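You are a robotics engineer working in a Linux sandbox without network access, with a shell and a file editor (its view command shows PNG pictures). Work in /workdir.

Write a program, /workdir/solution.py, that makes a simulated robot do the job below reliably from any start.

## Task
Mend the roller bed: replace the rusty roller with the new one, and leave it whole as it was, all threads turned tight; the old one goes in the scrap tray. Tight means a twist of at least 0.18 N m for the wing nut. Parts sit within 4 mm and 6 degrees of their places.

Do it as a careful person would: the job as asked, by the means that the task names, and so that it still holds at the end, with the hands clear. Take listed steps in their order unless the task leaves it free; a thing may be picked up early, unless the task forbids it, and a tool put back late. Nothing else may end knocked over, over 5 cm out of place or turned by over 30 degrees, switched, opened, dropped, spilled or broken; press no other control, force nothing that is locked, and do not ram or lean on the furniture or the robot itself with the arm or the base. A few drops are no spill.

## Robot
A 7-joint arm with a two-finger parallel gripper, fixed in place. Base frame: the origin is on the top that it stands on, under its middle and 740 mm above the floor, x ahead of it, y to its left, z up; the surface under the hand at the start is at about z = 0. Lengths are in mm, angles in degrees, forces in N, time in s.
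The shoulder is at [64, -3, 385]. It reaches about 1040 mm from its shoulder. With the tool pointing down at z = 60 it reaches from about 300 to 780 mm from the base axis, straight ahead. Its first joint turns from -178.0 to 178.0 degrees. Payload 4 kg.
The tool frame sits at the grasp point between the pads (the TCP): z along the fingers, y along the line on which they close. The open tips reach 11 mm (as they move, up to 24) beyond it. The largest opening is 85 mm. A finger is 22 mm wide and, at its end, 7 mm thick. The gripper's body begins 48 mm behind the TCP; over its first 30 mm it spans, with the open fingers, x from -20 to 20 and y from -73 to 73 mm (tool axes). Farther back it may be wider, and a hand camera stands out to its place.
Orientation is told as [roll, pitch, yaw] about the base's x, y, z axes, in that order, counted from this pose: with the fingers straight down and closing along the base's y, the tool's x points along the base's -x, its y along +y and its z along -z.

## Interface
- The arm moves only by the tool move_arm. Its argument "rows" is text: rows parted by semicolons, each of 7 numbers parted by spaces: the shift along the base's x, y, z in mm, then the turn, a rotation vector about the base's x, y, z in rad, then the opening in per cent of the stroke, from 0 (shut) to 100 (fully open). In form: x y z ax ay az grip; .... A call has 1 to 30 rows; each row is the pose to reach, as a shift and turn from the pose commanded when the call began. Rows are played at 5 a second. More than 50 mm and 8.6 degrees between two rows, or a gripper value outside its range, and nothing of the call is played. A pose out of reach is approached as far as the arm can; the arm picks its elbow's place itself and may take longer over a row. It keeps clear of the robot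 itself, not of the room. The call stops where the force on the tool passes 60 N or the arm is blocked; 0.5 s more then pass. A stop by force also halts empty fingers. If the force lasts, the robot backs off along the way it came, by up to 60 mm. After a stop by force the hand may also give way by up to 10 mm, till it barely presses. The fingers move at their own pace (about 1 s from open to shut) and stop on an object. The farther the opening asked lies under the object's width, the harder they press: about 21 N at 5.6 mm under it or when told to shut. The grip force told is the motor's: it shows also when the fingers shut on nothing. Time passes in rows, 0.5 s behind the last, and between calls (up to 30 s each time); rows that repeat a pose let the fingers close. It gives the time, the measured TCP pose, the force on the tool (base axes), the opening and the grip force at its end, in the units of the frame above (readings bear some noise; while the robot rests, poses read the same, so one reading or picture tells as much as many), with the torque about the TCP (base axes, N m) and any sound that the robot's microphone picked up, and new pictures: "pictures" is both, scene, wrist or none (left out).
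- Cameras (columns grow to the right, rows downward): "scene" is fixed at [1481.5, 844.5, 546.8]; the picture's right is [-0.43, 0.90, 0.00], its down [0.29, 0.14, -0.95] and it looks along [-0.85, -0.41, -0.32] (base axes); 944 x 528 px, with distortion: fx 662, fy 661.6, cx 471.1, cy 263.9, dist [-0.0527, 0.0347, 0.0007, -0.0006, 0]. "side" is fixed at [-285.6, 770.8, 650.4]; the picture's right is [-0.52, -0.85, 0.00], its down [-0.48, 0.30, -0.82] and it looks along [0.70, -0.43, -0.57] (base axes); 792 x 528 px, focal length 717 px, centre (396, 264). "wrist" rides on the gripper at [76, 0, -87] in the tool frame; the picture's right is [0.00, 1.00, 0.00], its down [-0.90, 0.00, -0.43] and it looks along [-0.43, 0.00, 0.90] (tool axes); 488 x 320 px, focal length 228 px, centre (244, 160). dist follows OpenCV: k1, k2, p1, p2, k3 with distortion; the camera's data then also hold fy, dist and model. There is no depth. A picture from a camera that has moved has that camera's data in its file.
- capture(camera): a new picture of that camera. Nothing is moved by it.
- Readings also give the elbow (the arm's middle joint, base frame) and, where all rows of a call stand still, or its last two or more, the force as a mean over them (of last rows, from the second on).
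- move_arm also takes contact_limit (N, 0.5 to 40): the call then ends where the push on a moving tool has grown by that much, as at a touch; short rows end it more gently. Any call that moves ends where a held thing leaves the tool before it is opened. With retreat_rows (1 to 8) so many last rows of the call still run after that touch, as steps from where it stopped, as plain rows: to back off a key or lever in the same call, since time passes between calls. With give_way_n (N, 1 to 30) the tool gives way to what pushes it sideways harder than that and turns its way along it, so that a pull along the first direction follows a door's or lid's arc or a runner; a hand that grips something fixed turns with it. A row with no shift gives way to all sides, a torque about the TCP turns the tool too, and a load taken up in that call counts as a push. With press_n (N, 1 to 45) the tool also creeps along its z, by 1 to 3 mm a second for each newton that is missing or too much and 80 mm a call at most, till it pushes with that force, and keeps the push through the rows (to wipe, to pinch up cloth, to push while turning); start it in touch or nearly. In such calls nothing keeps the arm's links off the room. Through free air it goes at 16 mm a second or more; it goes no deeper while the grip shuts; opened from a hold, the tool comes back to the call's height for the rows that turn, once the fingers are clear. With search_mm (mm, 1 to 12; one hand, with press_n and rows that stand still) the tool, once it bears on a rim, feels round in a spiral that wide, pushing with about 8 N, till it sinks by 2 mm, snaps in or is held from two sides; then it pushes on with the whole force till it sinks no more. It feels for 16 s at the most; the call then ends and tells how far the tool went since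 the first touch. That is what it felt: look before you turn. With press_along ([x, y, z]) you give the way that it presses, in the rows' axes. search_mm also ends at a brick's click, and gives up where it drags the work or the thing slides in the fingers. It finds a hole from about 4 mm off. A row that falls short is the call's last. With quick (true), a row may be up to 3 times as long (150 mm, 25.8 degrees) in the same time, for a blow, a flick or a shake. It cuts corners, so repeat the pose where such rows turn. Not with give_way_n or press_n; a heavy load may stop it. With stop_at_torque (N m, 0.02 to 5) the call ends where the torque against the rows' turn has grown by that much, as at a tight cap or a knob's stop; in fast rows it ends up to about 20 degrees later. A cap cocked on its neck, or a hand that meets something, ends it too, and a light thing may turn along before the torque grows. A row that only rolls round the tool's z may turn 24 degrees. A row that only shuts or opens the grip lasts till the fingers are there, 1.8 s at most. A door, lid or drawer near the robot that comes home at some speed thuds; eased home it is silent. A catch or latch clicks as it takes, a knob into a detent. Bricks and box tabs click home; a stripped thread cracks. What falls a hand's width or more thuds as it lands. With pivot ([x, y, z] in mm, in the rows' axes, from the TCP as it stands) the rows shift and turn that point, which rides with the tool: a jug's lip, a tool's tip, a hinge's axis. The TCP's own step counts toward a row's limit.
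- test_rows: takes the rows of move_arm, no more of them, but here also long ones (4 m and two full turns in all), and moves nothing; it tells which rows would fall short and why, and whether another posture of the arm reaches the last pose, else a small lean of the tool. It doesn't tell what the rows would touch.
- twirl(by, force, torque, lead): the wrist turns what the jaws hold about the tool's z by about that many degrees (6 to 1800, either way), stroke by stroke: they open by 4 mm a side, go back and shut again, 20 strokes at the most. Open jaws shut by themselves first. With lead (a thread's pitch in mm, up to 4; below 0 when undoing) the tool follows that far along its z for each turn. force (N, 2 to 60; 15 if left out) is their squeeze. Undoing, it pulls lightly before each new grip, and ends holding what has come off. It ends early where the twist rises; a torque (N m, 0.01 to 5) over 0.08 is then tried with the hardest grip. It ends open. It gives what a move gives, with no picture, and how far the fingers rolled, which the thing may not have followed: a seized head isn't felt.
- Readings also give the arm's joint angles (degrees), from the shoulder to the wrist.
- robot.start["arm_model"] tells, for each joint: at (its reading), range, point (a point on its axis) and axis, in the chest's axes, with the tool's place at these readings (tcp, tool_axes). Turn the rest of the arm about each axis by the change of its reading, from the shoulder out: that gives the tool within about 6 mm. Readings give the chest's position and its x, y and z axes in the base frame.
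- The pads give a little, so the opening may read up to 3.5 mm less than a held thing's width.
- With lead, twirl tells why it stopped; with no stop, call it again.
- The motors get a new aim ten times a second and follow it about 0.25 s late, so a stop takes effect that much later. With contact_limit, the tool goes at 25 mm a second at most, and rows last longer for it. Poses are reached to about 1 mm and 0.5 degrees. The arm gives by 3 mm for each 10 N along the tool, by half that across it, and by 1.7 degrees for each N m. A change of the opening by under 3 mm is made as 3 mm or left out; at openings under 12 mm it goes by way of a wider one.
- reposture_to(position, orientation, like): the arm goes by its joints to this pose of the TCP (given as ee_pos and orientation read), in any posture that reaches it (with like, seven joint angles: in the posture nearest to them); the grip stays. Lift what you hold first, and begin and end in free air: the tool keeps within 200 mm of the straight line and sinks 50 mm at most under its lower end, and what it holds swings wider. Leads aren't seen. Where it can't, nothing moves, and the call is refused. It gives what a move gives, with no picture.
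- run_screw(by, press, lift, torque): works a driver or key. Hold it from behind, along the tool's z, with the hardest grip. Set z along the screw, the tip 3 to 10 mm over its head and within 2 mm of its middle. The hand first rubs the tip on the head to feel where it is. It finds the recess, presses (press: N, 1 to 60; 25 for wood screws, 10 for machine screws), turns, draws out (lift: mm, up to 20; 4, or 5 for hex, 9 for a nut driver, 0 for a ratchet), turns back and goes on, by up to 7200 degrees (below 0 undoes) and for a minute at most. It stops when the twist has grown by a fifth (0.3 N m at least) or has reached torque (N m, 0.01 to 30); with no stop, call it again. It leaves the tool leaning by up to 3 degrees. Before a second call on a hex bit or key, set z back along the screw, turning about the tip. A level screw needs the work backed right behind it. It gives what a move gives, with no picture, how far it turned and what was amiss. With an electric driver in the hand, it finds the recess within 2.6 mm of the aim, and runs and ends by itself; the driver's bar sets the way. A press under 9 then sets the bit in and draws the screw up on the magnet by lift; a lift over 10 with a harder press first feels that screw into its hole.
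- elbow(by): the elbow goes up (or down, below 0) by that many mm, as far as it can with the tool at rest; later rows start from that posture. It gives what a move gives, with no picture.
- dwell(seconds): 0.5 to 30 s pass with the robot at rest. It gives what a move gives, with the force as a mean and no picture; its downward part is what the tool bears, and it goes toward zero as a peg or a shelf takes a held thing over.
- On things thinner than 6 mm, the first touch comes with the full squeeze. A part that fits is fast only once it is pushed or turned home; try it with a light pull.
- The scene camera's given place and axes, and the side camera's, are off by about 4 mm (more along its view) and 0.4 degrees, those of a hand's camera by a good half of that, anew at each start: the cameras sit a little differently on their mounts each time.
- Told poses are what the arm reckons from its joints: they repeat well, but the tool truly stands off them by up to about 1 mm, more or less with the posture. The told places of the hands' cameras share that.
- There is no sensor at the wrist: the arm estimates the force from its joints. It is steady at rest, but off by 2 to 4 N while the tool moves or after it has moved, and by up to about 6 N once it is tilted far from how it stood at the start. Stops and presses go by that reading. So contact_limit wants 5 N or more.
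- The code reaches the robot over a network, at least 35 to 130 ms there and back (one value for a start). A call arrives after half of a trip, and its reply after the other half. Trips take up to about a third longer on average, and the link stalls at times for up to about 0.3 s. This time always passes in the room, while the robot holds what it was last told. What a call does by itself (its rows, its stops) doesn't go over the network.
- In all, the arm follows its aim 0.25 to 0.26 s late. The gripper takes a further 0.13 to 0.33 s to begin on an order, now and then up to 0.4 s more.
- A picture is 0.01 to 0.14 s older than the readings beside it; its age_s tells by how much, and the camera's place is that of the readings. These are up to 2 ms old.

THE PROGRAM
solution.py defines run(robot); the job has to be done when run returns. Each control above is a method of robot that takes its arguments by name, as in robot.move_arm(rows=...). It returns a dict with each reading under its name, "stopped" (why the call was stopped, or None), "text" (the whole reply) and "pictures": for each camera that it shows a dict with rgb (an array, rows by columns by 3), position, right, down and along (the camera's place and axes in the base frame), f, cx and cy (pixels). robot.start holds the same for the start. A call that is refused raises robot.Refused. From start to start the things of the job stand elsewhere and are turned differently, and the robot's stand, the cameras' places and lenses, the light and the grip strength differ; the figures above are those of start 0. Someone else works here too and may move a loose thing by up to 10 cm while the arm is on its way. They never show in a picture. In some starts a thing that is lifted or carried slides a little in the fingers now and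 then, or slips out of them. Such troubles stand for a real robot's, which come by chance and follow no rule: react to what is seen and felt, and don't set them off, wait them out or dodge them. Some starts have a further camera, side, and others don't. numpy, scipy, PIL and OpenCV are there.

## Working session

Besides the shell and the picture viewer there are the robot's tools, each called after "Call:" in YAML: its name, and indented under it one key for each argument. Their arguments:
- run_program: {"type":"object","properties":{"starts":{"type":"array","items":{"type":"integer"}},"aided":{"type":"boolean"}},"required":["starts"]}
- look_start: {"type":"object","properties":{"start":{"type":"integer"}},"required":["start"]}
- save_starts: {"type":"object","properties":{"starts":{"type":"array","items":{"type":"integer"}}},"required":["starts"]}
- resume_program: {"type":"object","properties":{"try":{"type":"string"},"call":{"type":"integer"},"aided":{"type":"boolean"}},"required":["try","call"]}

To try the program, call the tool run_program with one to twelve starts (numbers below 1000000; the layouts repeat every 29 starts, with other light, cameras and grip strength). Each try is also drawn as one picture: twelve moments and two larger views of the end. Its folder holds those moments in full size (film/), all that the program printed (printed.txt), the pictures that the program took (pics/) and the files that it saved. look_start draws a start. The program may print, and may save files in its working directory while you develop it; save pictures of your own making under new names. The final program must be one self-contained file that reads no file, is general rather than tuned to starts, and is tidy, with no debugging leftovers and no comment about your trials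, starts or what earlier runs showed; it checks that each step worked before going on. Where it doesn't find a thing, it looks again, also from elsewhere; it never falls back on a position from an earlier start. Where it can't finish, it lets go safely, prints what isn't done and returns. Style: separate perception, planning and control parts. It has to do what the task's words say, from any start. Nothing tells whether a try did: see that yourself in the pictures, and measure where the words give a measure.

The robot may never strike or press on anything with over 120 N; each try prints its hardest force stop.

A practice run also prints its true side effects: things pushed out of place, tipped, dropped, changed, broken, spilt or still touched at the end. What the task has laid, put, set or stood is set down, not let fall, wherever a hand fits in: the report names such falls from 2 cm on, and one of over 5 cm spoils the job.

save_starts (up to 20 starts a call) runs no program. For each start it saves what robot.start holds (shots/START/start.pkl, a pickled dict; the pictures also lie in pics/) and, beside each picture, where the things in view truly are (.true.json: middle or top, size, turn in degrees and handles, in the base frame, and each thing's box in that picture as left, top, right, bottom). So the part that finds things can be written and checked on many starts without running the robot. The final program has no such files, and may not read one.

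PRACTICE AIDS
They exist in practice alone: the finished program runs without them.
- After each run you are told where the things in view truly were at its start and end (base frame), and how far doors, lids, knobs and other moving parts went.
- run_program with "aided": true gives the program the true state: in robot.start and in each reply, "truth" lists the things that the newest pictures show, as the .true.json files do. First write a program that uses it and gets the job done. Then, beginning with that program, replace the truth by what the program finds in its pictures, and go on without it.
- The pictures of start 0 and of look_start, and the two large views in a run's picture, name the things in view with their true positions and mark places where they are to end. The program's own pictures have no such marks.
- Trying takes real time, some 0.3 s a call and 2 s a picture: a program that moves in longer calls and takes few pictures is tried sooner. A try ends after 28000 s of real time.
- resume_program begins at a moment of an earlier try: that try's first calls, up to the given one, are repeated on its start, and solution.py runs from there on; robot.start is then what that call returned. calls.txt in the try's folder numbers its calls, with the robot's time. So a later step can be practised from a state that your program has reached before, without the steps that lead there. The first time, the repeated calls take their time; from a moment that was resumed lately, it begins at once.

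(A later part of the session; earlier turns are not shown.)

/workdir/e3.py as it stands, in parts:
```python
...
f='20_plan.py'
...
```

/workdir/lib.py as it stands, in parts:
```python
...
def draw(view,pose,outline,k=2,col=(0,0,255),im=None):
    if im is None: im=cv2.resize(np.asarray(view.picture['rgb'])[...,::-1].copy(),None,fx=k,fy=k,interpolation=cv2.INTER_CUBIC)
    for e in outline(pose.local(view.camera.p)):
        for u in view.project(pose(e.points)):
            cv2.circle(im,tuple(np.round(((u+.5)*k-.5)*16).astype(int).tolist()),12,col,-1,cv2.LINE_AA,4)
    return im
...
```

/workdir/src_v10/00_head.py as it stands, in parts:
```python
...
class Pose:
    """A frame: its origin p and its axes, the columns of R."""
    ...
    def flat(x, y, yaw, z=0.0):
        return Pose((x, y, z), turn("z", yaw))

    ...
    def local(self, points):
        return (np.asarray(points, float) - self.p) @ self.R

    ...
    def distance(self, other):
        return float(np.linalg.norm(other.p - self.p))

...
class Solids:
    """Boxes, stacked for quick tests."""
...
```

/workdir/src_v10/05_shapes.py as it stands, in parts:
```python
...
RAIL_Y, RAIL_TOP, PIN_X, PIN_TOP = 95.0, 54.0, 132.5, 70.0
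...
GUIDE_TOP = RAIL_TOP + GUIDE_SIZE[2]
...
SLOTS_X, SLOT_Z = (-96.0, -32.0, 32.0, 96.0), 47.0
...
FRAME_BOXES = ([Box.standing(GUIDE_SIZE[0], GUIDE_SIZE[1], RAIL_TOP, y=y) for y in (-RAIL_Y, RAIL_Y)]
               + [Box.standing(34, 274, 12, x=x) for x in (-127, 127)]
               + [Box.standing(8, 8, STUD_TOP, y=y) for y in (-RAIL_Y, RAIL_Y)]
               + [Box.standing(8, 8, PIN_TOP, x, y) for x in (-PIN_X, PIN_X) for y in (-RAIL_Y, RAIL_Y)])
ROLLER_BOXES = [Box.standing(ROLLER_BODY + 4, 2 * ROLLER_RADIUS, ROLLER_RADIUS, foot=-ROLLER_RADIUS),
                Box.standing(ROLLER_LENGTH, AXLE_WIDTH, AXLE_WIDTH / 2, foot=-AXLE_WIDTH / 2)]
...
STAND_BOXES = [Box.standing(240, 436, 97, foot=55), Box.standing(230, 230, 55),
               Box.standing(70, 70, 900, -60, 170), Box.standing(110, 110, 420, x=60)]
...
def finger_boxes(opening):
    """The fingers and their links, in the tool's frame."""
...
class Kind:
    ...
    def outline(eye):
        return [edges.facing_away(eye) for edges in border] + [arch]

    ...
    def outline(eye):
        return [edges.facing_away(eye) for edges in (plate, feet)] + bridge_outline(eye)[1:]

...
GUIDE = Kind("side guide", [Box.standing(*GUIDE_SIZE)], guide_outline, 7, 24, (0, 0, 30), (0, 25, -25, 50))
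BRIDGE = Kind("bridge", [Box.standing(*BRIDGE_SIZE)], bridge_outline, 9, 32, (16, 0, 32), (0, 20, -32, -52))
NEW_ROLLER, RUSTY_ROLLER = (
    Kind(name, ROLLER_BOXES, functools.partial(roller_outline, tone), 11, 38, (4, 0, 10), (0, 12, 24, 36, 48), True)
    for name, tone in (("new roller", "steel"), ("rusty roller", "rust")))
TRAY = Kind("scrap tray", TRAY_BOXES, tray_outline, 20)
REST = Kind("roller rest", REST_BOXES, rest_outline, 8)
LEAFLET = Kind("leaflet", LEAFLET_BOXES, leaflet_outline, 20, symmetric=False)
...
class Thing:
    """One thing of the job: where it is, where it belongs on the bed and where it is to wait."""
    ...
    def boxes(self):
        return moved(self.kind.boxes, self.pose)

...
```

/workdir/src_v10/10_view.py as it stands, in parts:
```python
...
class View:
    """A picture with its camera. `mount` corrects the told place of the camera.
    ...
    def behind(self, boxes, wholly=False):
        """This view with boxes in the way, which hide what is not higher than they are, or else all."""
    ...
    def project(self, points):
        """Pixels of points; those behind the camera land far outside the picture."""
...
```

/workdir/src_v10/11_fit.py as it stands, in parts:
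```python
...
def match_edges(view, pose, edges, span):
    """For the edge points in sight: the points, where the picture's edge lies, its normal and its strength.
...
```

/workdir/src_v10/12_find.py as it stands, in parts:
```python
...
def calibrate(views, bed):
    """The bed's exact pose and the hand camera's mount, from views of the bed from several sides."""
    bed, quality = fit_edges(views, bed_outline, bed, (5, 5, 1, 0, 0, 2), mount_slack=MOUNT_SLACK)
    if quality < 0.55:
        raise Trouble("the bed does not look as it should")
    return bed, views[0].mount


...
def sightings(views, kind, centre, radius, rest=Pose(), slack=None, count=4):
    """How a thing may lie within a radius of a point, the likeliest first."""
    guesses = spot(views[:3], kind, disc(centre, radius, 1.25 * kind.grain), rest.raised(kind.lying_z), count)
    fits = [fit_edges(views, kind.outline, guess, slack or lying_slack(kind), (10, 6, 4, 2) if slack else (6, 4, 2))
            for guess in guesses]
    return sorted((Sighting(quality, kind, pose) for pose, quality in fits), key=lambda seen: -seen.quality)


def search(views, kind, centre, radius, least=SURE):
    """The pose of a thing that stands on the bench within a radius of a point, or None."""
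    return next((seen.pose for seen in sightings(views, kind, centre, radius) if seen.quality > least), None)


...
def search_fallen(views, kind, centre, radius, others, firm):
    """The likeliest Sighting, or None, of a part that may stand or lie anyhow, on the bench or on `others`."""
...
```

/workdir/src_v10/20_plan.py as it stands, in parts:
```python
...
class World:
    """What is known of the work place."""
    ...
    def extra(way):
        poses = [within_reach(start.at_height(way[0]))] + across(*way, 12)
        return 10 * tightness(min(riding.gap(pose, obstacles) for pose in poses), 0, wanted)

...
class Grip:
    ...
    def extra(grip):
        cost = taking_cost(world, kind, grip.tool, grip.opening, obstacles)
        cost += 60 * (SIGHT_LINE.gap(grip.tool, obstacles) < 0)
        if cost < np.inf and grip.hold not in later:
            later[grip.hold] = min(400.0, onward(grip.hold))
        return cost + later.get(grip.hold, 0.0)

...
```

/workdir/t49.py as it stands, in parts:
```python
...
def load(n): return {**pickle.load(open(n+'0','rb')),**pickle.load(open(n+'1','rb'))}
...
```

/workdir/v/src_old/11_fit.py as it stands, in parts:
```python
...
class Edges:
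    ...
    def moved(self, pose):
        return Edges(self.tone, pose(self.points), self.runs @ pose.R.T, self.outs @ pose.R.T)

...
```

View /workdir/v/m_076_start426.png

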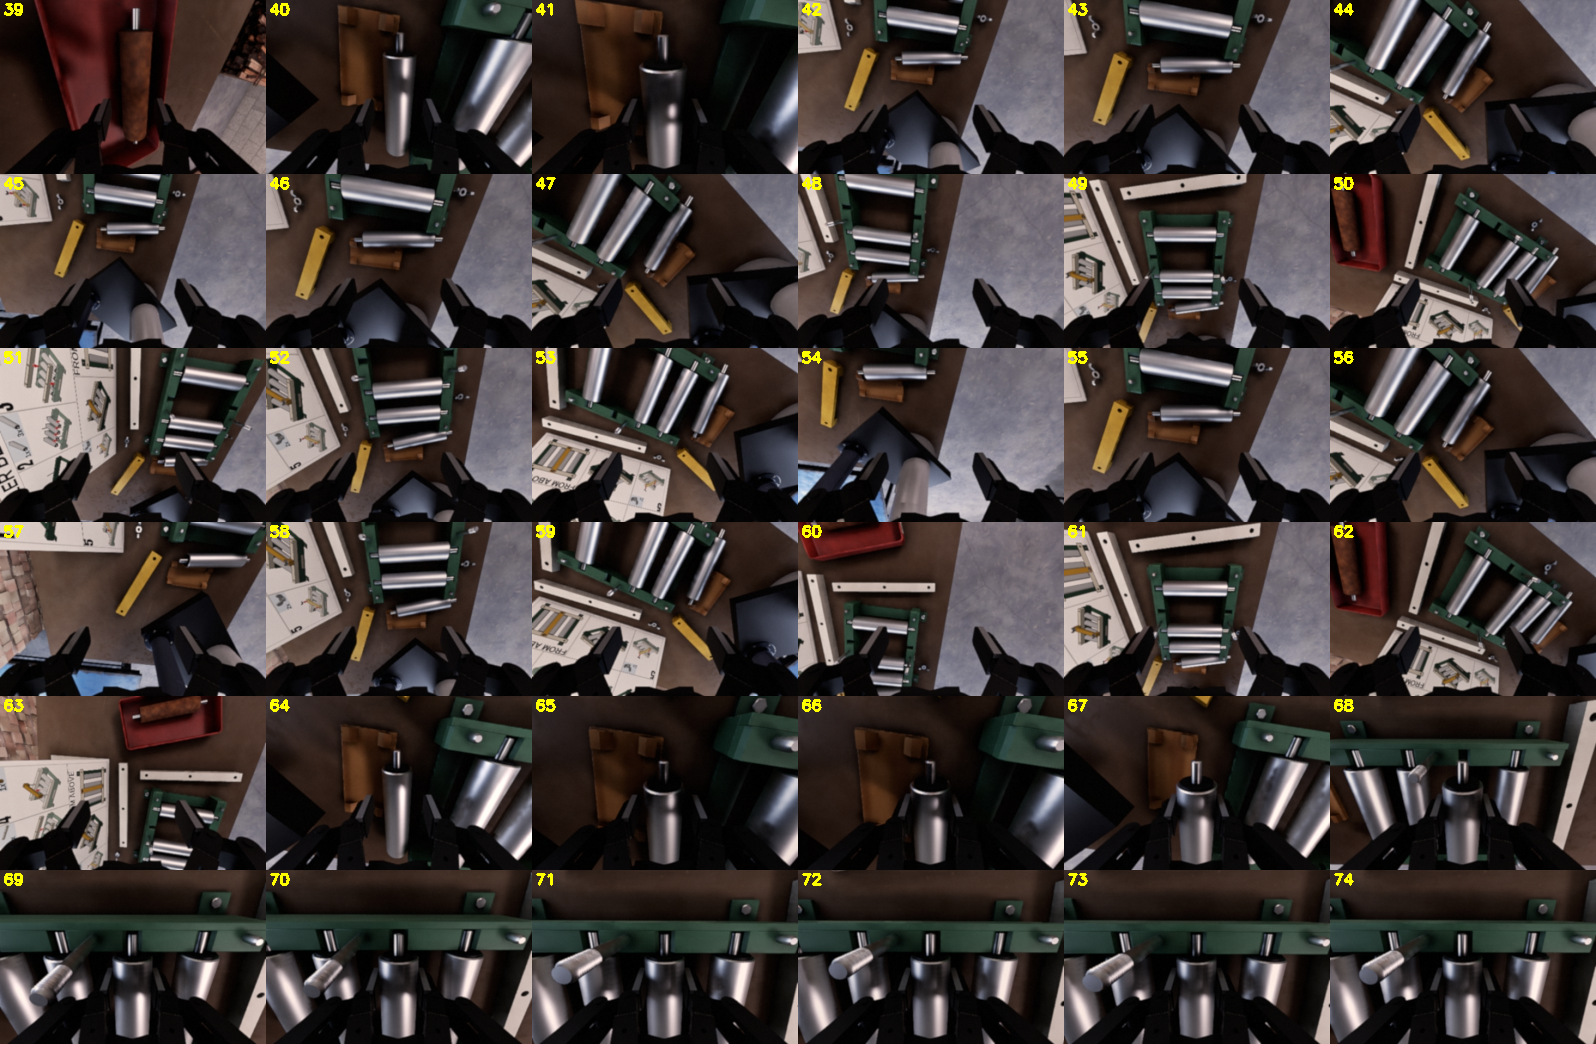

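```bash
cd /workdir && cat src/10_view.py src/11_fit.py && cat > t88.py <<'EOF'
from lib import *
import json,sys
np.set_printoptions(precision=2,suppress=True,linewidth=200)
def pics(run):
    F=sorted(glob.glob('runs/%s/pics/*_wrist.png'%run),key=lambda f:int(os.path.basename(f).split('_')[0]))
    return [dict(json.load(open(f[:-3]+'json')),rgb=cv2.imread(f)[...,::-1]) for f in F]
def tool_of(p):
    R=np.column_stack([p['right'],p['down'],p['along']]); Rc=np.column_stack([(0,1,0),(-0.9028,0,-0.43),(-0.43,0,0.9028)])
    Rt=R@Rc.T; return Pose(np.array(p['position'])-Rt@(76,0,-87),Rt)
def pv(p,mount=np.zeros(6),w=85):
    v=View(p,mount); v.picture=p
    return v.behind(moved(finger_boxes(w),tool_of(p)),True)
EOF
```

```text
# ======================================================================================
# Perception: pictures
# ======================================================================================

def ramp(value, low, high):
    return np.clip((value - low) / (high - low), 0.0, 1.0)


def band(value, low, high, soft):
    return ramp(value, low - soft, low) * ramp(value, high + soft, high)


def read(image, pixels):
    """Values of an image at pixels; those of its border outside it."""
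    flat = pixels.reshape(-1, 2).astype(np.float32)
    padded = np.pad(flat, ((0, 1024 - len(flat) % 1024), (0, 0))).reshape(-1, 1024, 2)
    values = cv2.remap(image, padded, None, cv2.INTER_LINEAR, borderMode=cv2.BORDER_REPLICATE)
    return values.reshape((-1,) + image.shape[2:])[:len(flat)].reshape(pixels.shape[:-1] + image.shape[2:])


class View:
    """A picture with its camera. `mount` corrects the told place of the camera.

    `cover` holds for each pixel the height up to which known things hide what lies that way.
    """

    TONES = {"white": [(0.1, 0.3, 0.6)], "yellow": [(0.5, 0.5, -1.0)], "steel": [(-0.6, 0.3, 1.0)],
             "rust": [(2.5, -1.5, -1.0), (0.0, 10.0, -10.0)], "wood": [(1.5, -0.6, -0.9)], "red": [(1.0, -0.7, -0.3)]}
    OPEN, HIDDEN = -50.0, 5000.0

    def __init__(self, picture, mount=np.zeros(6)):
        self.rgb = np.asarray(picture["rgb"], np.float32) / 255
        axes = np.column_stack([picture[k] for k in ("right", "down", "along")])
        self.told = Pose(picture["position"], Rotation.from_matrix(axes).as_matrix())
        self.set_mount(mount)
        self.focal = np.array([picture["f"], picture.get("fy", picture["f"])])
        self.centre = np.array([picture["cx"], picture["cy"]]) - 0.5
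        self.dist = np.array(picture["dist"], float)[:5] if "dist" in picture else None
        inside = np.full(np.subtract(self.rgb.shape[:2], 2), self.OPEN, np.float32)
        self.cover = np.pad(inside, 1, constant_values=self.HIDDEN)
        self._tones, self._colours = {}, {}

    def set_mount(self, mount):
        self.mount, self.camera = mount, self.told.nudged(mount)

    def behind(self, boxes, wholly=False):
        """This view with boxes in the way, which hide what is not higher than they are, or else all."""
        view = copy.copy(self)
        view.cover = self.cover.copy()
        for points in sorted((box.points(5) for box in boxes), key=lambda points: points[:, 2].max()):
            top = self.HIDDEN if wholly else points[:, 2].max() + 3
            points = points[self.camera.local(points)[:, 2] > 10]
            if len(points):
                cv2.fillConvexPoly(view.cover, cv2.convexHull(np.round(self.project(points)).astype(np.int32)), top)
        view.cover = np.maximum(view.cover, self.cover)
        return view

    def project(self, points):
        """Pixels of points; those behind the camera land far outside the picture."""
        q = self.camera.local(points)
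        depth = np.where(q[..., 2] > 1, q[..., 2], np.nan)
        x, y = q[..., 0] / depth, q[..., 1] / depth
        if self.dist is not None:
            k1, k2, p1, p2, k3 = self.dist
            r2 = x * x + y * y
            gain = 1 + r2 * (k1 + r2 * (k2 + r2 * k3))
            x, y = (x * gain + 2 * p1 * x * y + p2 * (r2 + 2 * x * x),
                    y * gain + p1 * (r2 + 2 * y * y) + 2 * p2 * x * y)
        pixels = np.stack([x, y], -1) * self.focal + self.centre
        return np.clip(np.nan_to_num(pixels, nan=-1e4), -1e4, 1e4)

    def on_plane(self, pixels, z):
        """Where the rays of pixels meet a level plane."""
        xy = (np.asarray(pixels, float).reshape(-1, 2) - self.centre) / self.focal
        if self.dist is not None:
            xy = cv2.undistortPoints(xy[:, None], np.eye(3), self.dist)[:, 0]
        rays = np.column_stack([xy, np.ones(len(xy))]) @ self.camera.R.T
        return self.camera.p + rays * (z - self.camera.p[2]) / np.minimum(rays[:, 2:], -1e-3)

    def sample(self, image, points):
        return read(image, self.project(points))

    def sees(self, points):
        return self.sample(self.cover, points) < points[..., 2]

    def tone(self, name, gamma=1.0):
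        """A grey picture in which things of one kind stand out bright: the least of some mixes of its colours."""
        if (name, gamma) not in self._tones:
            rgb = self.rgb ** gamma
            self._tones[name, gamma] = np.min([rgb @ np.float32(weights) for weights in self.TONES[name]], 0)
        return self._tones[name, gamma]

    def colour(self, name):
        """How well each pixel has a named colour, from 0 to 1."""
        if not self._colours:
            hue, sat, val = cv2.split(cv2.cvtColor(cv2.GaussianBlur(self.rgb, (0, 0), 0.7), cv2.COLOR_RGB2HSV))
            hue = wrap(hue)
            self._colours.update(yellow=band(hue, 36, 58, 6) * ramp(sat, 0.3, 0.45) * ramp(val, 0.2, 0.35),
                                 rust=band(hue, 8, 28, 5) * ramp(sat, 0.45, 0.58) * ramp(val, 0.1, 0.18),
                                 white=ramp(sat, 0.25, 0.15) * ramp(val, 0.45, 0.65))
        return self._colours[name].astype(np.float32)


def colour_share(views, name, points):
    """For sets of points (last but one axis), the mean of a colour in the view that shows most of it."""
    return np.max([(view.sample(view.colour(name), points) * view.sees(points)).mean(-1) for view in views], 0)


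def blobs(mask, least):
    """Pixel lists (column, row) of the connected patches of a mask, largest first."""
    count, labels, stats, _ = cv2.connectedComponentsWithStats(mask.astype(np.uint8))
    order = sorted(range(1, count), key=lambda i: -stats[i, cv2.CC_STAT_AREA])
    return [np.argwhere(labels == i)[:, ::-1] for i in order if stats[i, cv2.CC_STAT_AREA] >= least]


# ======================================================================================
# Perception: finding a shape and fitting its edges
# ======================================================================================

def climb(score, start, steps, rounds):
    """Improve a level pose (x, y, yaw) by ever finer searches around it."""
    best, steps = np.array(start, float), np.array(steps, float)
    around = grid(*[np.arange(-2, 3)] * 3)
    for _ in range(rounds):
        poses = best + around * steps
        values = score(poses) - 1e-6 * np.abs(around).sum(1)
        best, steps = poses[np.argmax(values)], steps / 2
    return best, float(values.max())


def spot(views, kind, centres, rest, count):
    """The poses near the given centres at which a thing's outline best fits the pictures.

    `rest` is the thing's pose over a level frame on the bench.
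    """
    groups = [edges.moved(rest) for edges in kind.outline(np.array([0.0, 0.0, 1e5]))]
    points, outs = (np.concatenate(parts) for parts in zip(*[(edges.points, edges.outs) for edges in groups]))

    def score(poses, step, most):
        some = np.unique(np.linspace(0, len(points) - 1, most).astype(int))
        inner, outer = (placed(poses, points[some] + way * step * outs[some]) for way in (-1, 1))
        total = 0.0
        for view in views:
            image, pixels = view.tone(groups[0].tone), view.project(inner)
            fall = read(image, pixels) - view.sample(image, outer)
            total += ((ramp(fall, 0.02, 0.15) - 0.35) * (read(view.cover, pixels) < inner[..., 2])).mean(1)
        return total

    grain = kind.grain
    steps = np.array([grain, grain, np.degrees(grain / kind.reach)])
    poses = with_yaws(centres, np.arange(0, 180 if kind.symmetric else 360, 1.5 * steps[2]))
    scores = np.concatenate([score(poses[i:i + 4000], grain, 32) for i in range(0, len(poses), 4000)])
    found = []
    while len(found) < count and scores.max() > 0:
        start = poses[np.argmax(scores)]
        scores[np.linalg.norm(poses[:, :2] - start[:2], axis=1) < 3 * grain] = 0
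        start, _ = climb(lambda p: score(p, 0.6 * grain, 120), start, steps / 2, 2)
        found.append(climb(lambda p: score(p, 0.3 * grain, 120), start, steps / 4, 2)[0])
    return [Pose.flat(*pose) @ rest for pose in found]


def match_edges(view, pose, edges, span):
    """For the edge points in sight: the points, where the picture's edge lies, its normal and its strength.

    An edge is located in linear light, where blur does not shift it; not so on steel, whose glints would outshine it.
    """
    seen = edges.moved(pose)
    pixels = view.project(seen.points)
    run = view.project(seen.points + 0.5 * seen.runs) - pixels
    run /= np.linalg.norm(run, axis=1, keepdims=True) + 1e-9
    normal = run[:, ::-1] * (1, -1)
    normal *= np.sign(np.sum(normal * (view.project(seen.points + 0.5 * seen.outs) - pixels), 1))[:, None]
    keep = np.max([read(view.cover, pixels + k * normal) for k in (-2, 2)], 0) < seen.points[:, 2]
    pixels, run, normal = pixels[keep], run[keep], normal[keep]
    steps = np.arange(-span - 1, span + 1.1, 0.5)
    lines = pixels[:, None] + steps[:, None] * normal[:, None]

    def falls(gamma):
        profile = np.mean([read(view.tone(edges.tone, gamma), lines + k * run[:, None]) for k in (-0.7, 0, 0.7)], 0)
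        return profile[:, :-2] - profile[:, 2:]

    rows, steps, fall = np.arange(len(pixels)), steps[1:-1], falls(1.0)
    peak = 1 + np.argmax((fall * np.exp(-0.5 * (steps / span) ** 2))[:, 1:-1], 1)
    strength = ramp(fall[rows, peak], 0.015, 0.08)
    if edges.tone != "steel":
        fall = falls(2.2)
        peak = 1 + np.argmax(np.where(np.abs(steps - steps[peak, None]) < 1.6, fall, -np.inf)[:, 1:-1], 1)
    before, top, after = (fall[rows, peak + k] for k in (-1, 0, 1))
    offset = steps[peak] + np.clip(0.25 * (after - before) / np.maximum(2 * top - before - after, 1e-6), -0.5, 0.5)
    return edges.points[keep], pixels + offset[:, None] * normal, normal, strength


def fit_edges(views, outline, pose, slack, spans=(8, 4, 2), mount_slack=None, fewest=2):
    """Refine a pose, and on request the camera mount that the views share, by the thing's edges.

    `outline(eye)` gives the thing's Edges; the slacks are the expected errors along and about each axis.
    Returns the pose and how well the pictures bear it out, from 0 to 1; -1 with under `fewest` Edges in sight.
    """
    scale = np.r_[slack, np.zeros(6) if mount_slack is None else mount_slack]
    free, state, mount = np.flatnonzero(scale), np.zeros(12), views[0].mount

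    def apply(values):
        for view in views if mount_slack is not None else ():
            view.set_mount(mount + values[6:])
        return pose.nudged(values[:6])

    def misses(values):
        at = apply(values)
        return np.concatenate([np.sum((view.project(at(points)) - found) * normal, 1)
                               for view, (points, found, normal, _) in matches])

    for span in spans:
        at = apply(state)
        matches = [(view, match_edges(view, at, edges, span))
                   for view in views for edges in outline(at.local(view.camera.p)) if len(edges.points)]
        matches = [(view, match) for view, match in matches if len(match[0]) >= 5]
        if len(matches) < fewest:
            return at, -1.0
        strength = np.concatenate([match[3] for _, match in matches])
        for tolerance in (span / 2, span / 4, span / 4):
            miss = misses(state)
            slopes = np.column_stack([(misses(state + 0.01 * np.eye(12)[i]) - miss) / 0.01 for i in free])
            weighted = slopes.T * strength / (1 + (miss / tolerance) ** 2) ** 2
            prior = scale[free] ** -2.0
            state[free] -= np.linalg.solve(weighted @ slopes + np.diag(prior), weighted @ miss + prior * state[free])
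    borne_out = (np.abs(misses(state)) < 1.3) & (strength > 0.25)
    groups = np.split(borne_out, np.cumsum([len(match[0]) for _, match in matches])[:-1])
    return apply(state), float(np.mean([group.mean() for group in groups]))
```

```bash
cd /workdir && cat > t89.py <<'EOF'
from t88 import *
P=pics('076_start426')
print([(i,np.round(p['position']).tolist()) for i,p in enumerate(P[:14])])
bed0=Pose.flat(304,403,45)
vs=[pv(p) for p in P[2:7]]
bed,mount=calibrate(vs,bed0); print(bed.p,bed.yaw,mount)
w=World(); w.bed=bed
w.fixed=STAND_BOXES+moved(FRAME_BOXES,bed)+[b for x in (-96,-32,96) for b in moved(ROLLER_BOXES,bed@Pose.flat(x,0,90,SLOT_Z))]
restp=search([v.behind(w.fixed) for v in vs],REST,bed.p,460); print('rest',restp and (restp.p,restp.yaw))
newp=search([v.behind(w.fixed) for v in vs],NEW_ROLLER,bed.p,460); print('new',newp and (newp.p,newp.yaw,newp.tilt))
if restp: w.things=[Thing(REST,restp)]
S=Solids(w.boxes()); c=np.array([197,253,0.])
ims=[]
for ids in ((42,),(43,44,42),(46,47,45),(55,56,54),(58,59,57),(64,),(41,),(40,)):
    V=[pv(P[i],mount,85 if 41<i<64 else 52).behind(w.boxes()) for i in ids]
    s=search_fallen(V,NEW_ROLLER,c,60,S,S)
    print(ids,s and (round(s.quality,2),s.pose.p,round(s.pose.yaw,1),round(s.pose.tilt,1)))
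    if s:
        for v in V:
            out=[]
            for e in NEW_ROLLER.outline(s.pose.local(v.camera.p)):
                pts,f,n,st=match_edges(v,s.pose,e,2)
                if len(pts)>=5:
                    m=np.sum((v.project(s.pose(pts))-f)*n,1); out.append('%d:%.2f(str %.2f, miss %.1f)'%(len(pts),((abs(m)<1.3)&(st>.25)).mean(),(st>.25).mean(),np.median(m)))
            print('   ',out)
        if len(ims)<4:
            v=V[0]; im=draw(v,s.pose,NEW_ROLLER.outline,k=4); u=(v.project(s.pose.p)*4).astype(int); ims.append(cv2.copyMakeBorder(im,400,400,400,400,0)[u[1]+200:u[1]+600,u[0]:u[0]+800])
cv2.imwrite('v/a0.png',np.vstack([np.hstack(ims[:2]),np.hstack(ims[2:4])]))
EOF
python3 t89.py
```

```text
[(0, [346.0, 182.0, 489.0]), (1, [337.0, 461.0, 456.0]), (2, [364.0, 359.0, 456.0]), (3, [342.0, 468.0, 458.0]), (4, [235.0, 437.0, 457.0]), (5, [335.0, 403.0, 258.0]), (6, [312.0, 470.0, 259.0]), (7, [294.0, 590.0, 457.0]), (8, [541.0, 413.0, 457.0]), (9, [-105.0, 296.0, 457.0]), (10, [293.0, 246.0, 457.0]), (11, [440.0, 659.0, 376.0]), (12, [422.0, 392.0, 269.0]), (13, [304.0, 303.0, 158.0])]
[303.52 402.99  -0.48] 44.99423567917496 [ 0.46  1.27 -2.68 -0.04 -0.02 -0.08]
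rest None
new None
(42,) (0.68, array([198.28, 254.44,  22.29]), 143.6, 0.0)
    ['45:0.53(str 0.53, miss 0.8)', '9:0.67(str 0.67, miss 0.1)', '12:0.83(str 0.83, miss -0.3)']
(43, 44, 42) (0.65, array([198.57, 254.64,  22.22]), 143.6, 0.2)
    ['45:0.47(str 0.53, miss 1.0)', '9:0.67(str 0.78, miss 0.8)', '12:0.83(str 0.83, miss 0.1)']
    ['45:0.38(str 0.67, miss 1.5)', '10:0.90(str 0.90, miss -0.2)', '12:0.58(str 0.83, miss -0.0)']
    ['44:0.55(str 0.55, miss 0.8)', '9:0.67(str 0.67, miss 0.1)', '12:0.83(str 0.83, miss -0.3)']
(46, 47, 45) (0.65, array([198.48, 254.59,  22.23]), 143.6, 0.2)
    ['45:0.53(str 0.53, miss 1.0)', '9:0.78(str 0.89, miss 0.9)', '12:0.83(str 0.83, miss 0.2)']
    ['45:0.36(str 0.62, miss 1.5)', '11:0.82(str 0.82, miss -0.1)', '12:0.58(str 0.83, miss -0.2)']
    ['44:0.55(str 0.68, miss 0.5)', '9:0.67(str 0.67, miss 0.4)', '12:0.83(str 0.83, miss 0.1)']
(55, 56, 54) (0.64, array([198.7 , 254.83,  22.02]), 143.7, 0.4)
    ['45:0.51(str 0.53, miss 1.0)', '8:0.75(str 1.00, miss 0.7)', '12:0.75(str 0.83, miss 0.1)']
    ['45:0.44(str 0.60, miss 1.3)', '10:0.90(str 0.90, miss -0.3)', '12:0.58(str 0.92, miss 0.1)']
    ['44:0.55(str 0.55, miss 0.8)', '10:0.90(str 1.00, miss -0.2)', '12:0.42(str 0.75, miss -0.2)']
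(58, 59, 57) (0.75, array([196.88, 253.48,  21.52]), 143.0, 1.0)
    ['45:0.56(str 0.71, miss 0.2)', '7:0.71(str 0.71, miss -0.3)', '12:0.83(str 0.83, miss -0.3)']
    ['45:0.56(str 0.71, miss 1.0)', '8:1.00(str 1.00, miss -0.5)', '12:0.83(str 0.83, miss 0.0)']
    ['44:0.77(str 0.93, miss 0.8)', '11:0.73(str 0.73, miss 0.3)', '12:0.83(str 0.83, miss -0.4)']
(64,) (0.79, array([196.92, 252.84,  20.94]), 142.9, 1.6)
    ['42:0.69(str 0.69, miss -0.3)', '12:0.83(str 0.83, miss 0.1)', '12:0.83(str 0.83, miss 0.0)']
(41,) (0.6, array([197.91, 252.3 ,  21.55]), 143.0, 0.0)
    ['35:0.31(str 0.34, miss -0.1)', '12:0.83(str 0.83, miss -0.0)']
(40,) (0.68, array([197.63, 252.51,  19.2 ]), 142.8, 0.8)
    ['42:0.40(str 0.43, miss -0.4)', '12:0.83(str 0.83, miss 0.1)', '12:0.83(str 0.83, miss -0.0)']
```

View /workdir/v/a0.png

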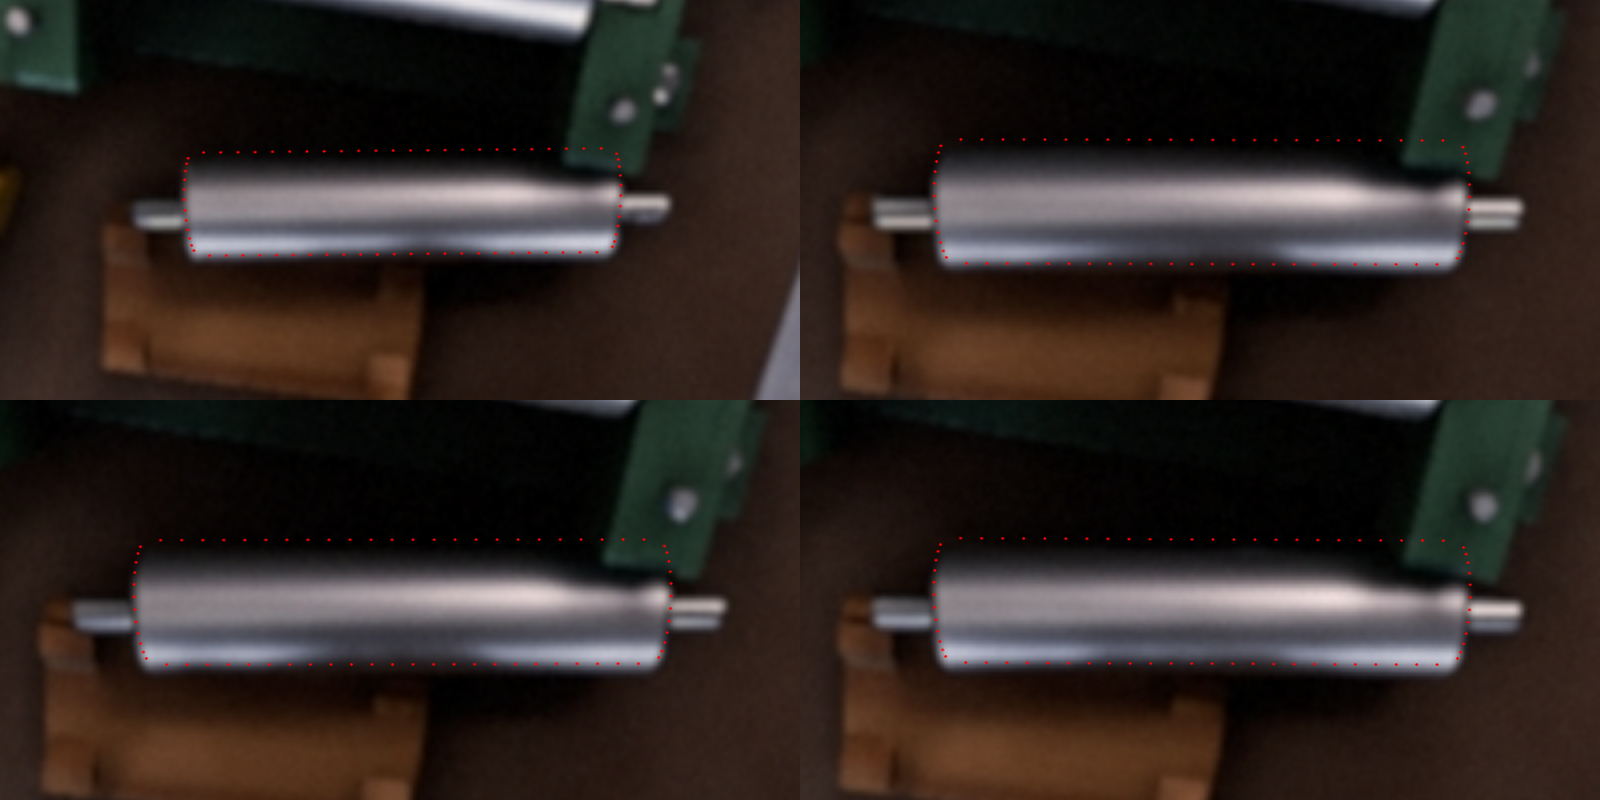

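```bash
cd /workdir && cat > t90.py <<'EOF'
from t88 import *
W=pickle.load(open('v/worlds.pkl','rb')); LAY={}
for s,w in sorted(W.items()):
    if 'new roller' in w['things']: LAY[s%29]=w
print(sorted(LAY))
D=[]; seen=set()
for d in sorted(glob.glob('runs/0[4-7]*_start*'))[::-1]:
    run=d.split('/')[1]; s=int(run.split('start')[1])
    if s in seen or s%29 not in LAY or run<'047': continue
    F=sorted(glob.glob(d+'/pics/*_wrist.png'),key=lambda f:int(os.path.basename(f).split('_')[0]))[:16]
    P=[dict(json.load(open(f[:-3]+'json')),file=f) for f in F]; Z=[p['position'][2] for p in P]
    lo=[i for i in range(4,len(Z)-1) if Z[i]<300 and Z[i+1]<300]
    if not lo: continue
    i=lo[0]; base=P[i-3:i+2]; extra=[]
    for p in P[i+2:]:
        if p['position'][2]<440: break
        extra.append(p)
    load=lambda p:dict(p,rgb=cv2.imread(p['file'])[...,::-1])
    try: bed,mount=calibrate([pv(load(p)) for p in base],Pose(*LAY[s%29]['bed']))
    except Trouble: print('skip',run); continue
    seen.add(s); D.append(dict(run=run,s=s,base=base,extra=extra,bed=(bed.p,bed.R),mount=mount,things=LAY[s%29]['things']))
pickle.dump(D,open('v/surv.pkl','wb')); print(len(D))
EOF
time python3 t90.py
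cat > t91.py <<'EOF'
from t88 import *
import lib
D=pickle.load(open('v/surv.pkl','rb'))
load=lambda p:dict(p,rgb=cv2.imread(p['file'])[...,::-1])
def views_of(d):
    bed=Pose(*d['bed']); known=STAND_BOXES+moved(FRAME_BOXES,bed)+[b for x in SLOTS_X for b in moved(ROLLER_BOXES,bed@Pose.flat(x,0,90,SLOT_Z))]
    known+=[b for y in(-95,95) for b in moved(GUIDE.boxes,bed@Pose.flat(0,y,0,RAIL_TOP))]+moved(BRIDGE.boxes,bed@Pose.flat(0,0,90,GUIDE_TOP))
    for k in (LEAFLET,TRAY):
        if k.name in d['things']: known+=moved(k.boxes,Pose(*d['things'][k.name]))
    return [pv(load(p),d['mount']).behind(known) for p in d['base']],[pv(load(p),d['mount']).behind(known) for p in d['extra']]
if __name__=='__main__':
    R=[]
    for d in D:
        V,E=views_of(d); t=Pose(*d['things']['new roller'])
        S=sightings(V,NEW_ROLLER,t.p,40,count=2); q=max([s.quality for s in S if s.pose.distance(t)<8] or [0])
        q2=None
        if E: S=sightings(V+E,NEW_ROLLER,t.p,40,count=2); q2=round(max([s.quality for s in S if s.pose.distance(t)<8] or [0]),2)
        R.append((round(q,2),d['s'],d['s']%29,len(E),q2))
    R.sort(); print(R[:25]); print(np.percentile([r[0] for r in R],[5,25,50,75]))
EOF
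time python3 t91.py
```

```text
[0, 1, 2, 3, 4, 5, 6, 7, 8, 9, 10, 11, 12, 13, 14, 15, 16, 17, 18, 19, 20, 21, 22, 23, 24, 25, 26, 27, 28]
207
[(0.63, 426, 20, 4, 0.68), (0.65, 214, 11, 5, 0.68), (0.66, 163, 18, 0, None), (0.68, 165, 20, 0, None), (0.69, 436, 1, 3, 0.69), (0.7, 274, 13, 0, None), (0.71, 205, 2, 0, None), (0.71, 281, 20, 0, None), (0.71, 423, 17, 0, None), (0.73, 136, 20, 0, None), (0.73, 156, 11, 0, None), (0.73, 159, 14, 0, None), (0.73, 260, 28, 0, None), (0.73, 275, 14, 0, None), (0.73, 276, 15, 0, None), (0.74, 218, 15, 0, None), (0.74, 407, 1, 0, None), (0.75, 142, 26, 0, None), (0.75, 160, 15, 0, None), (0.75, 237, 5, 0, None), (0.75, 404, 27, 0, None), (0.75, 440, 5, 0, None), (0.76, 155, 10, 0, None), (0.76, 161, 16, 0, None), (0.76, 208, 5, 0, None)]
[0.73 0.79 0.85 0.89]
real	1m1.861s
user	0m56.681s
sys	0m2.071s

real	0m33.005s
user	0m32.776s
sys	0m0.234s
```

```bash
cd /workdir && for r in 075_start412 076_start435 077_start440; do cmp solution.py runs/$r/solution.py && echo same; done; grep -n -i -E "\b(start [0-9]+|trial|debug|todo|truth|layout|earlier run|practice)\b" solution.py; grep -n "^import\|^from" solution.py; grep -c "" solution.py; cat src/30_control.py | sed -n 1,140p
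```

```text
same
same
same
8:import contextlib
9:import copy
10:import functools
11:import heapq
12:import itertools
13:from dataclasses import dataclass
15:import cv2
16:import numpy as np
17:from scipy import ndimage
18:from scipy.spatial.transform import Rotation
2465


# ======================================================================================
# Control
# ======================================================================================

def tool_pose(reading):
    R = Rotation.from_euler("xyz", reading["orientation"], degrees=True).as_matrix()
    return Pose(reading["ee_pos"], R @ TOOL_DOWN)


class Arm:
    """Moves the tool to poses in the base frame. `pose` is where it is, `aim` where it was told to be."""

    STROKE, MOST_ROWS = 85.0, 30
    STILL = (np.zeros(3), np.zeros(3))

    def __init__(self, robot):
        self.robot, self.mount = robot, np.zeros(6)
        self.note(robot.start)
        self.aim, self.samples = self.pose, 1
        self.opening = min(self.width, self.STROKE)

    def note(self, reading):
        self.reading, self.pose, self.joints = reading, tool_pose(reading), reading["joint angles"]
        self.width, self.lift, self.twist = reading["gripper_width"], reading["force"][2], reading["wrist_torque"][2]

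    def call(self, control, **arguments):
        try:
            self.note(control(**arguments))
        except self.robot.Refused as refusal:
            raise Blocked(f"the robot refused a move ({refusal})") from refusal

    def play(self, steps, **options):
        """One call; steps are (shift, rotation vector) from the aim. True if the last one was reached."""
        grip = float(np.clip(100 * self.opening / self.STROKE, 0, 100))
        rows = ";".join(" ".join(f"{v:.4f}" for v in (*shift, *spin, grip)) for shift, spin in steps)
        self.call(self.robot.move_arm, rows=rows, **options)
        shift, spin = steps[-1]
        goal = Pose(self.aim.p + shift, Rotation.from_rotvec(spin).as_matrix() @ self.aim.R)
        stopped = self.reading["stopped"] or ""
        arrived = not stopped and goal.near(self.pose, 10, 5)
        if "row's line" in stopped and np.any(shift):
            goal = self.aim.toward(goal, np.dot(self.pose.p - self.aim.p, shift) / np.dot(shift, shift))
            known = goal.near(self.pose, 3, 3)
        else:
            known = arrived and "out of reach" not in self.reading["text"]
        self.aim, self.samples = (goal, self.samples) if known else (self.pose, 1)
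        return arrived

    def settle(self):
        """After a move through free air: let the measured pose correct what is known of the aim."""
        self.samples = min(self.samples + 1, 6)
        self.aim = self.aim.toward(self.pose, 1 / self.samples)

    def follow(self, poses, **options):
        """Pass through closely spaced poses. True if the last one was reached."""
        poses = list(poses)
        while poses:
            steps = []
            while poses and len(steps) < self.MOST_ROWS and (not steps or self.aim.angle(poses[0]) < 170):
                pose = poses.pop(0)
                steps.append((pose.p - self.aim.p, Rotation.from_matrix(pose.R @ self.aim.R.T).as_rotvec()))
            if not self.play(steps, **options):
                return False
        return True

    def move(self, target):
        return self.follow(line(self.aim, target))

    def rise_to(self, height):
        """Go up if the tool is lower than this. True if it is about that high then."""
        if self.aim.p[2] < height - 5:
            self.move(within_reach(self.aim.at_height(height)))
        return self.aim.p[2] > height - 20

    def feel(self, target, force):
        """Move straight and slowly, stopping at a push of this force. True if the target was reached."""
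        return self.follow(line(self.aim, target), contact_limit=force)

    def roll(self, degrees, rise=0.0, step=20.0, **options):
        """Turn the upright tool about its axis, anticlockwise from above. True if it got all the way."""
        count = int(np.ceil(abs(degrees) / step))
        return self.play([(np.array([0, 0, rise * t]), np.array([0, 0, np.radians(degrees * t)]))
                          for t in np.arange(1, count + 1) / count], **options)

    def seek_hole(self, force, spread):
        """Press down and feel round in a spiral till what is held sinks in."""
        self.play([self.STILL] * 2, press_n=force, search_mm=spread)
        self.aim, self.samples = self.pose, 0

    def raise_elbow(self, within):
        """Bring the elbow within some degrees of the upright plane through the shoulder and the wrist."""
        for _ in range(4):
            if abs(self.joints[2]) > within and bearing(self.aim.backed(WRIST_TO_TCP).p) < MAST_BEARING + 3:
                self.call(self.robot.elbow, by=100)

    def unwind(self):
        """Turn the upright hand to the middle of its range and bring the elbow up."""
        if abs(self.joints[6]) > 100:
            self.roll(-self.joints[6])
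        self.raise_elbow(35)

    @property
    def flipped(self):
        """Whether the wrist or the shoulder stands the other way round, so that a joint soon meets its end."""
        return self.joints[5] < 0 or abs(self.joints[2]) > 105

    def reposture(self, tool):
        """Go by the joints to an upright pose of the tool, in the usual posture. The hand may swing out on the way."""
        orientation = Rotation.from_matrix(tool.R @ TOOL_DOWN.T).as_euler("xyz", degrees=True)
        like = [bearing(tool.p), 20, 0, 100, 0, 60, wrist_angle(tool)]
        self.call(self.robot.reposture_to, position=tool.p.tolist(), orientation=orientation.tolist(), like=like)
        self.aim, self.samples = self.pose, 1

    def set_opening(self, opening):
        """Drive the fingers to an opening and wait till they rest; returns their width."""
        self.opening = opening
        for _ in range(3):
            before = self.width
            self.play([self.STILL])
            if abs(self.width - opening) < 3.5 or abs(self.width - before) < 0.3 or (opening == 0 and self.gripping):
                break
        return self.width

    @property
    def gripping(self):
        return self.reading["grip_force"] > 12

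    def look(self):
        """What the hand camera sees past the fingers."""
        self.play([self.STILL], pictures="wrist")
        fingers = moved(finger_boxes(self.width), self.pose)
        return View(self.reading["pictures"]["wrist"], self.mount).behind(fingers, wholly=True)

    def fixed_views(self):
        """New pictures of the cameras in the room."""
        names = [name for name in self.robot.start["pictures"] if name != "wrist"]
        return [View(self.robot.capture(camera=name)["pictures"][name]) for name in names]
```

View /workdir/runs/077_start437/film.png

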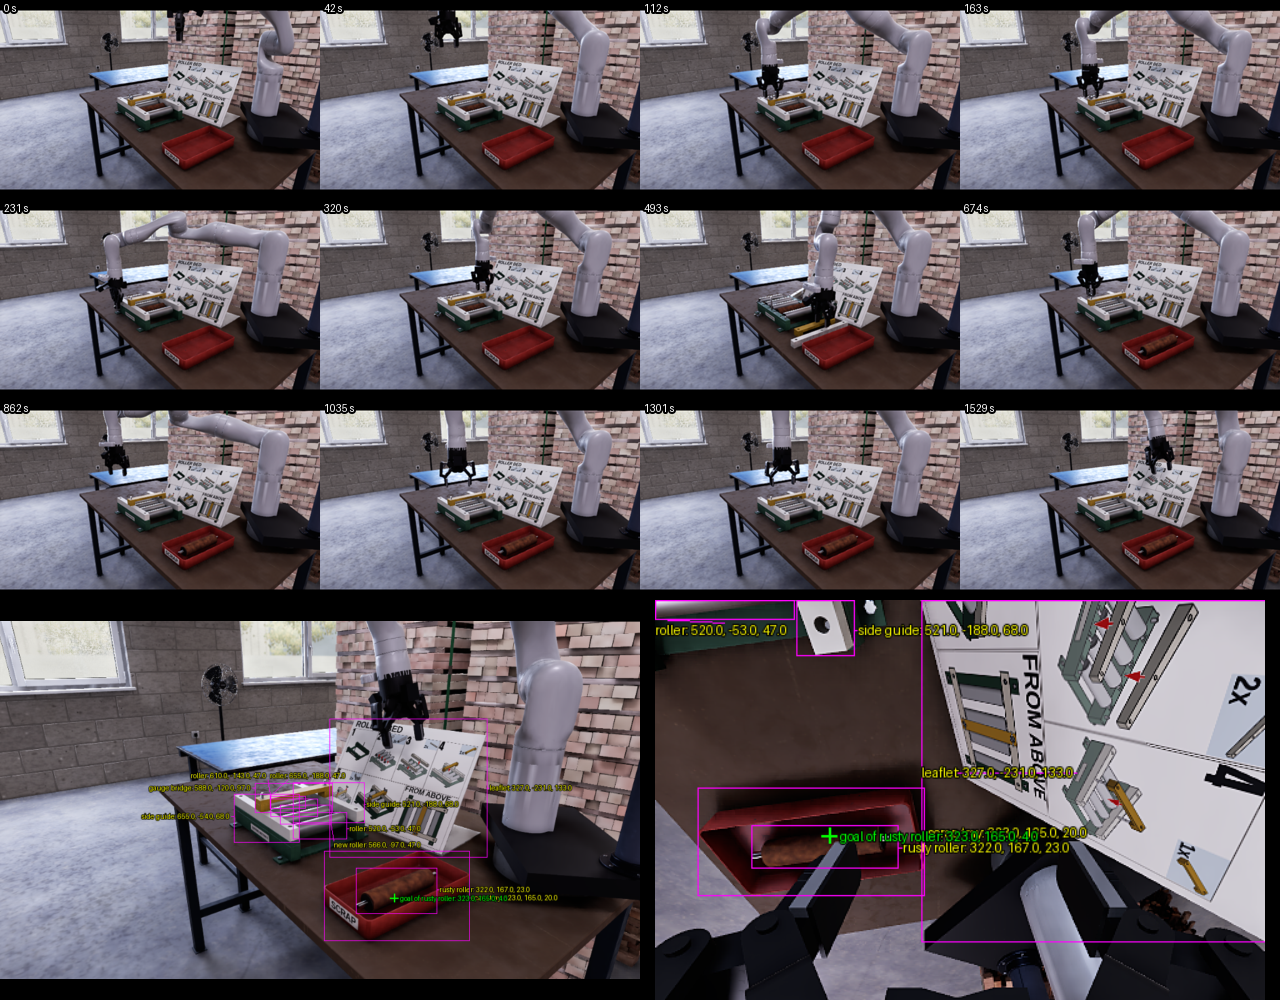

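View /workdir/runs/077_start440/film.png

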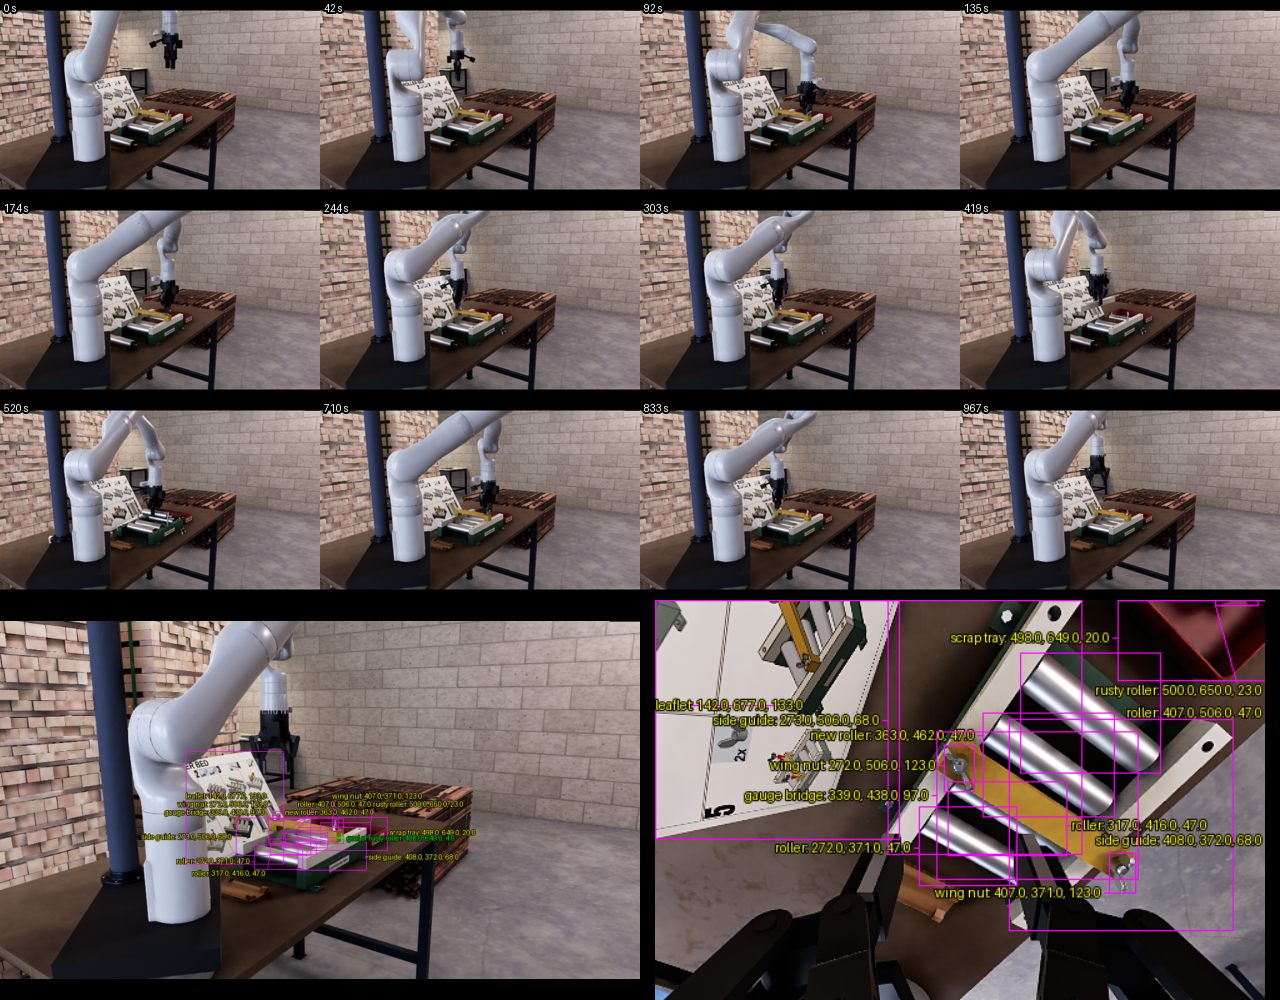

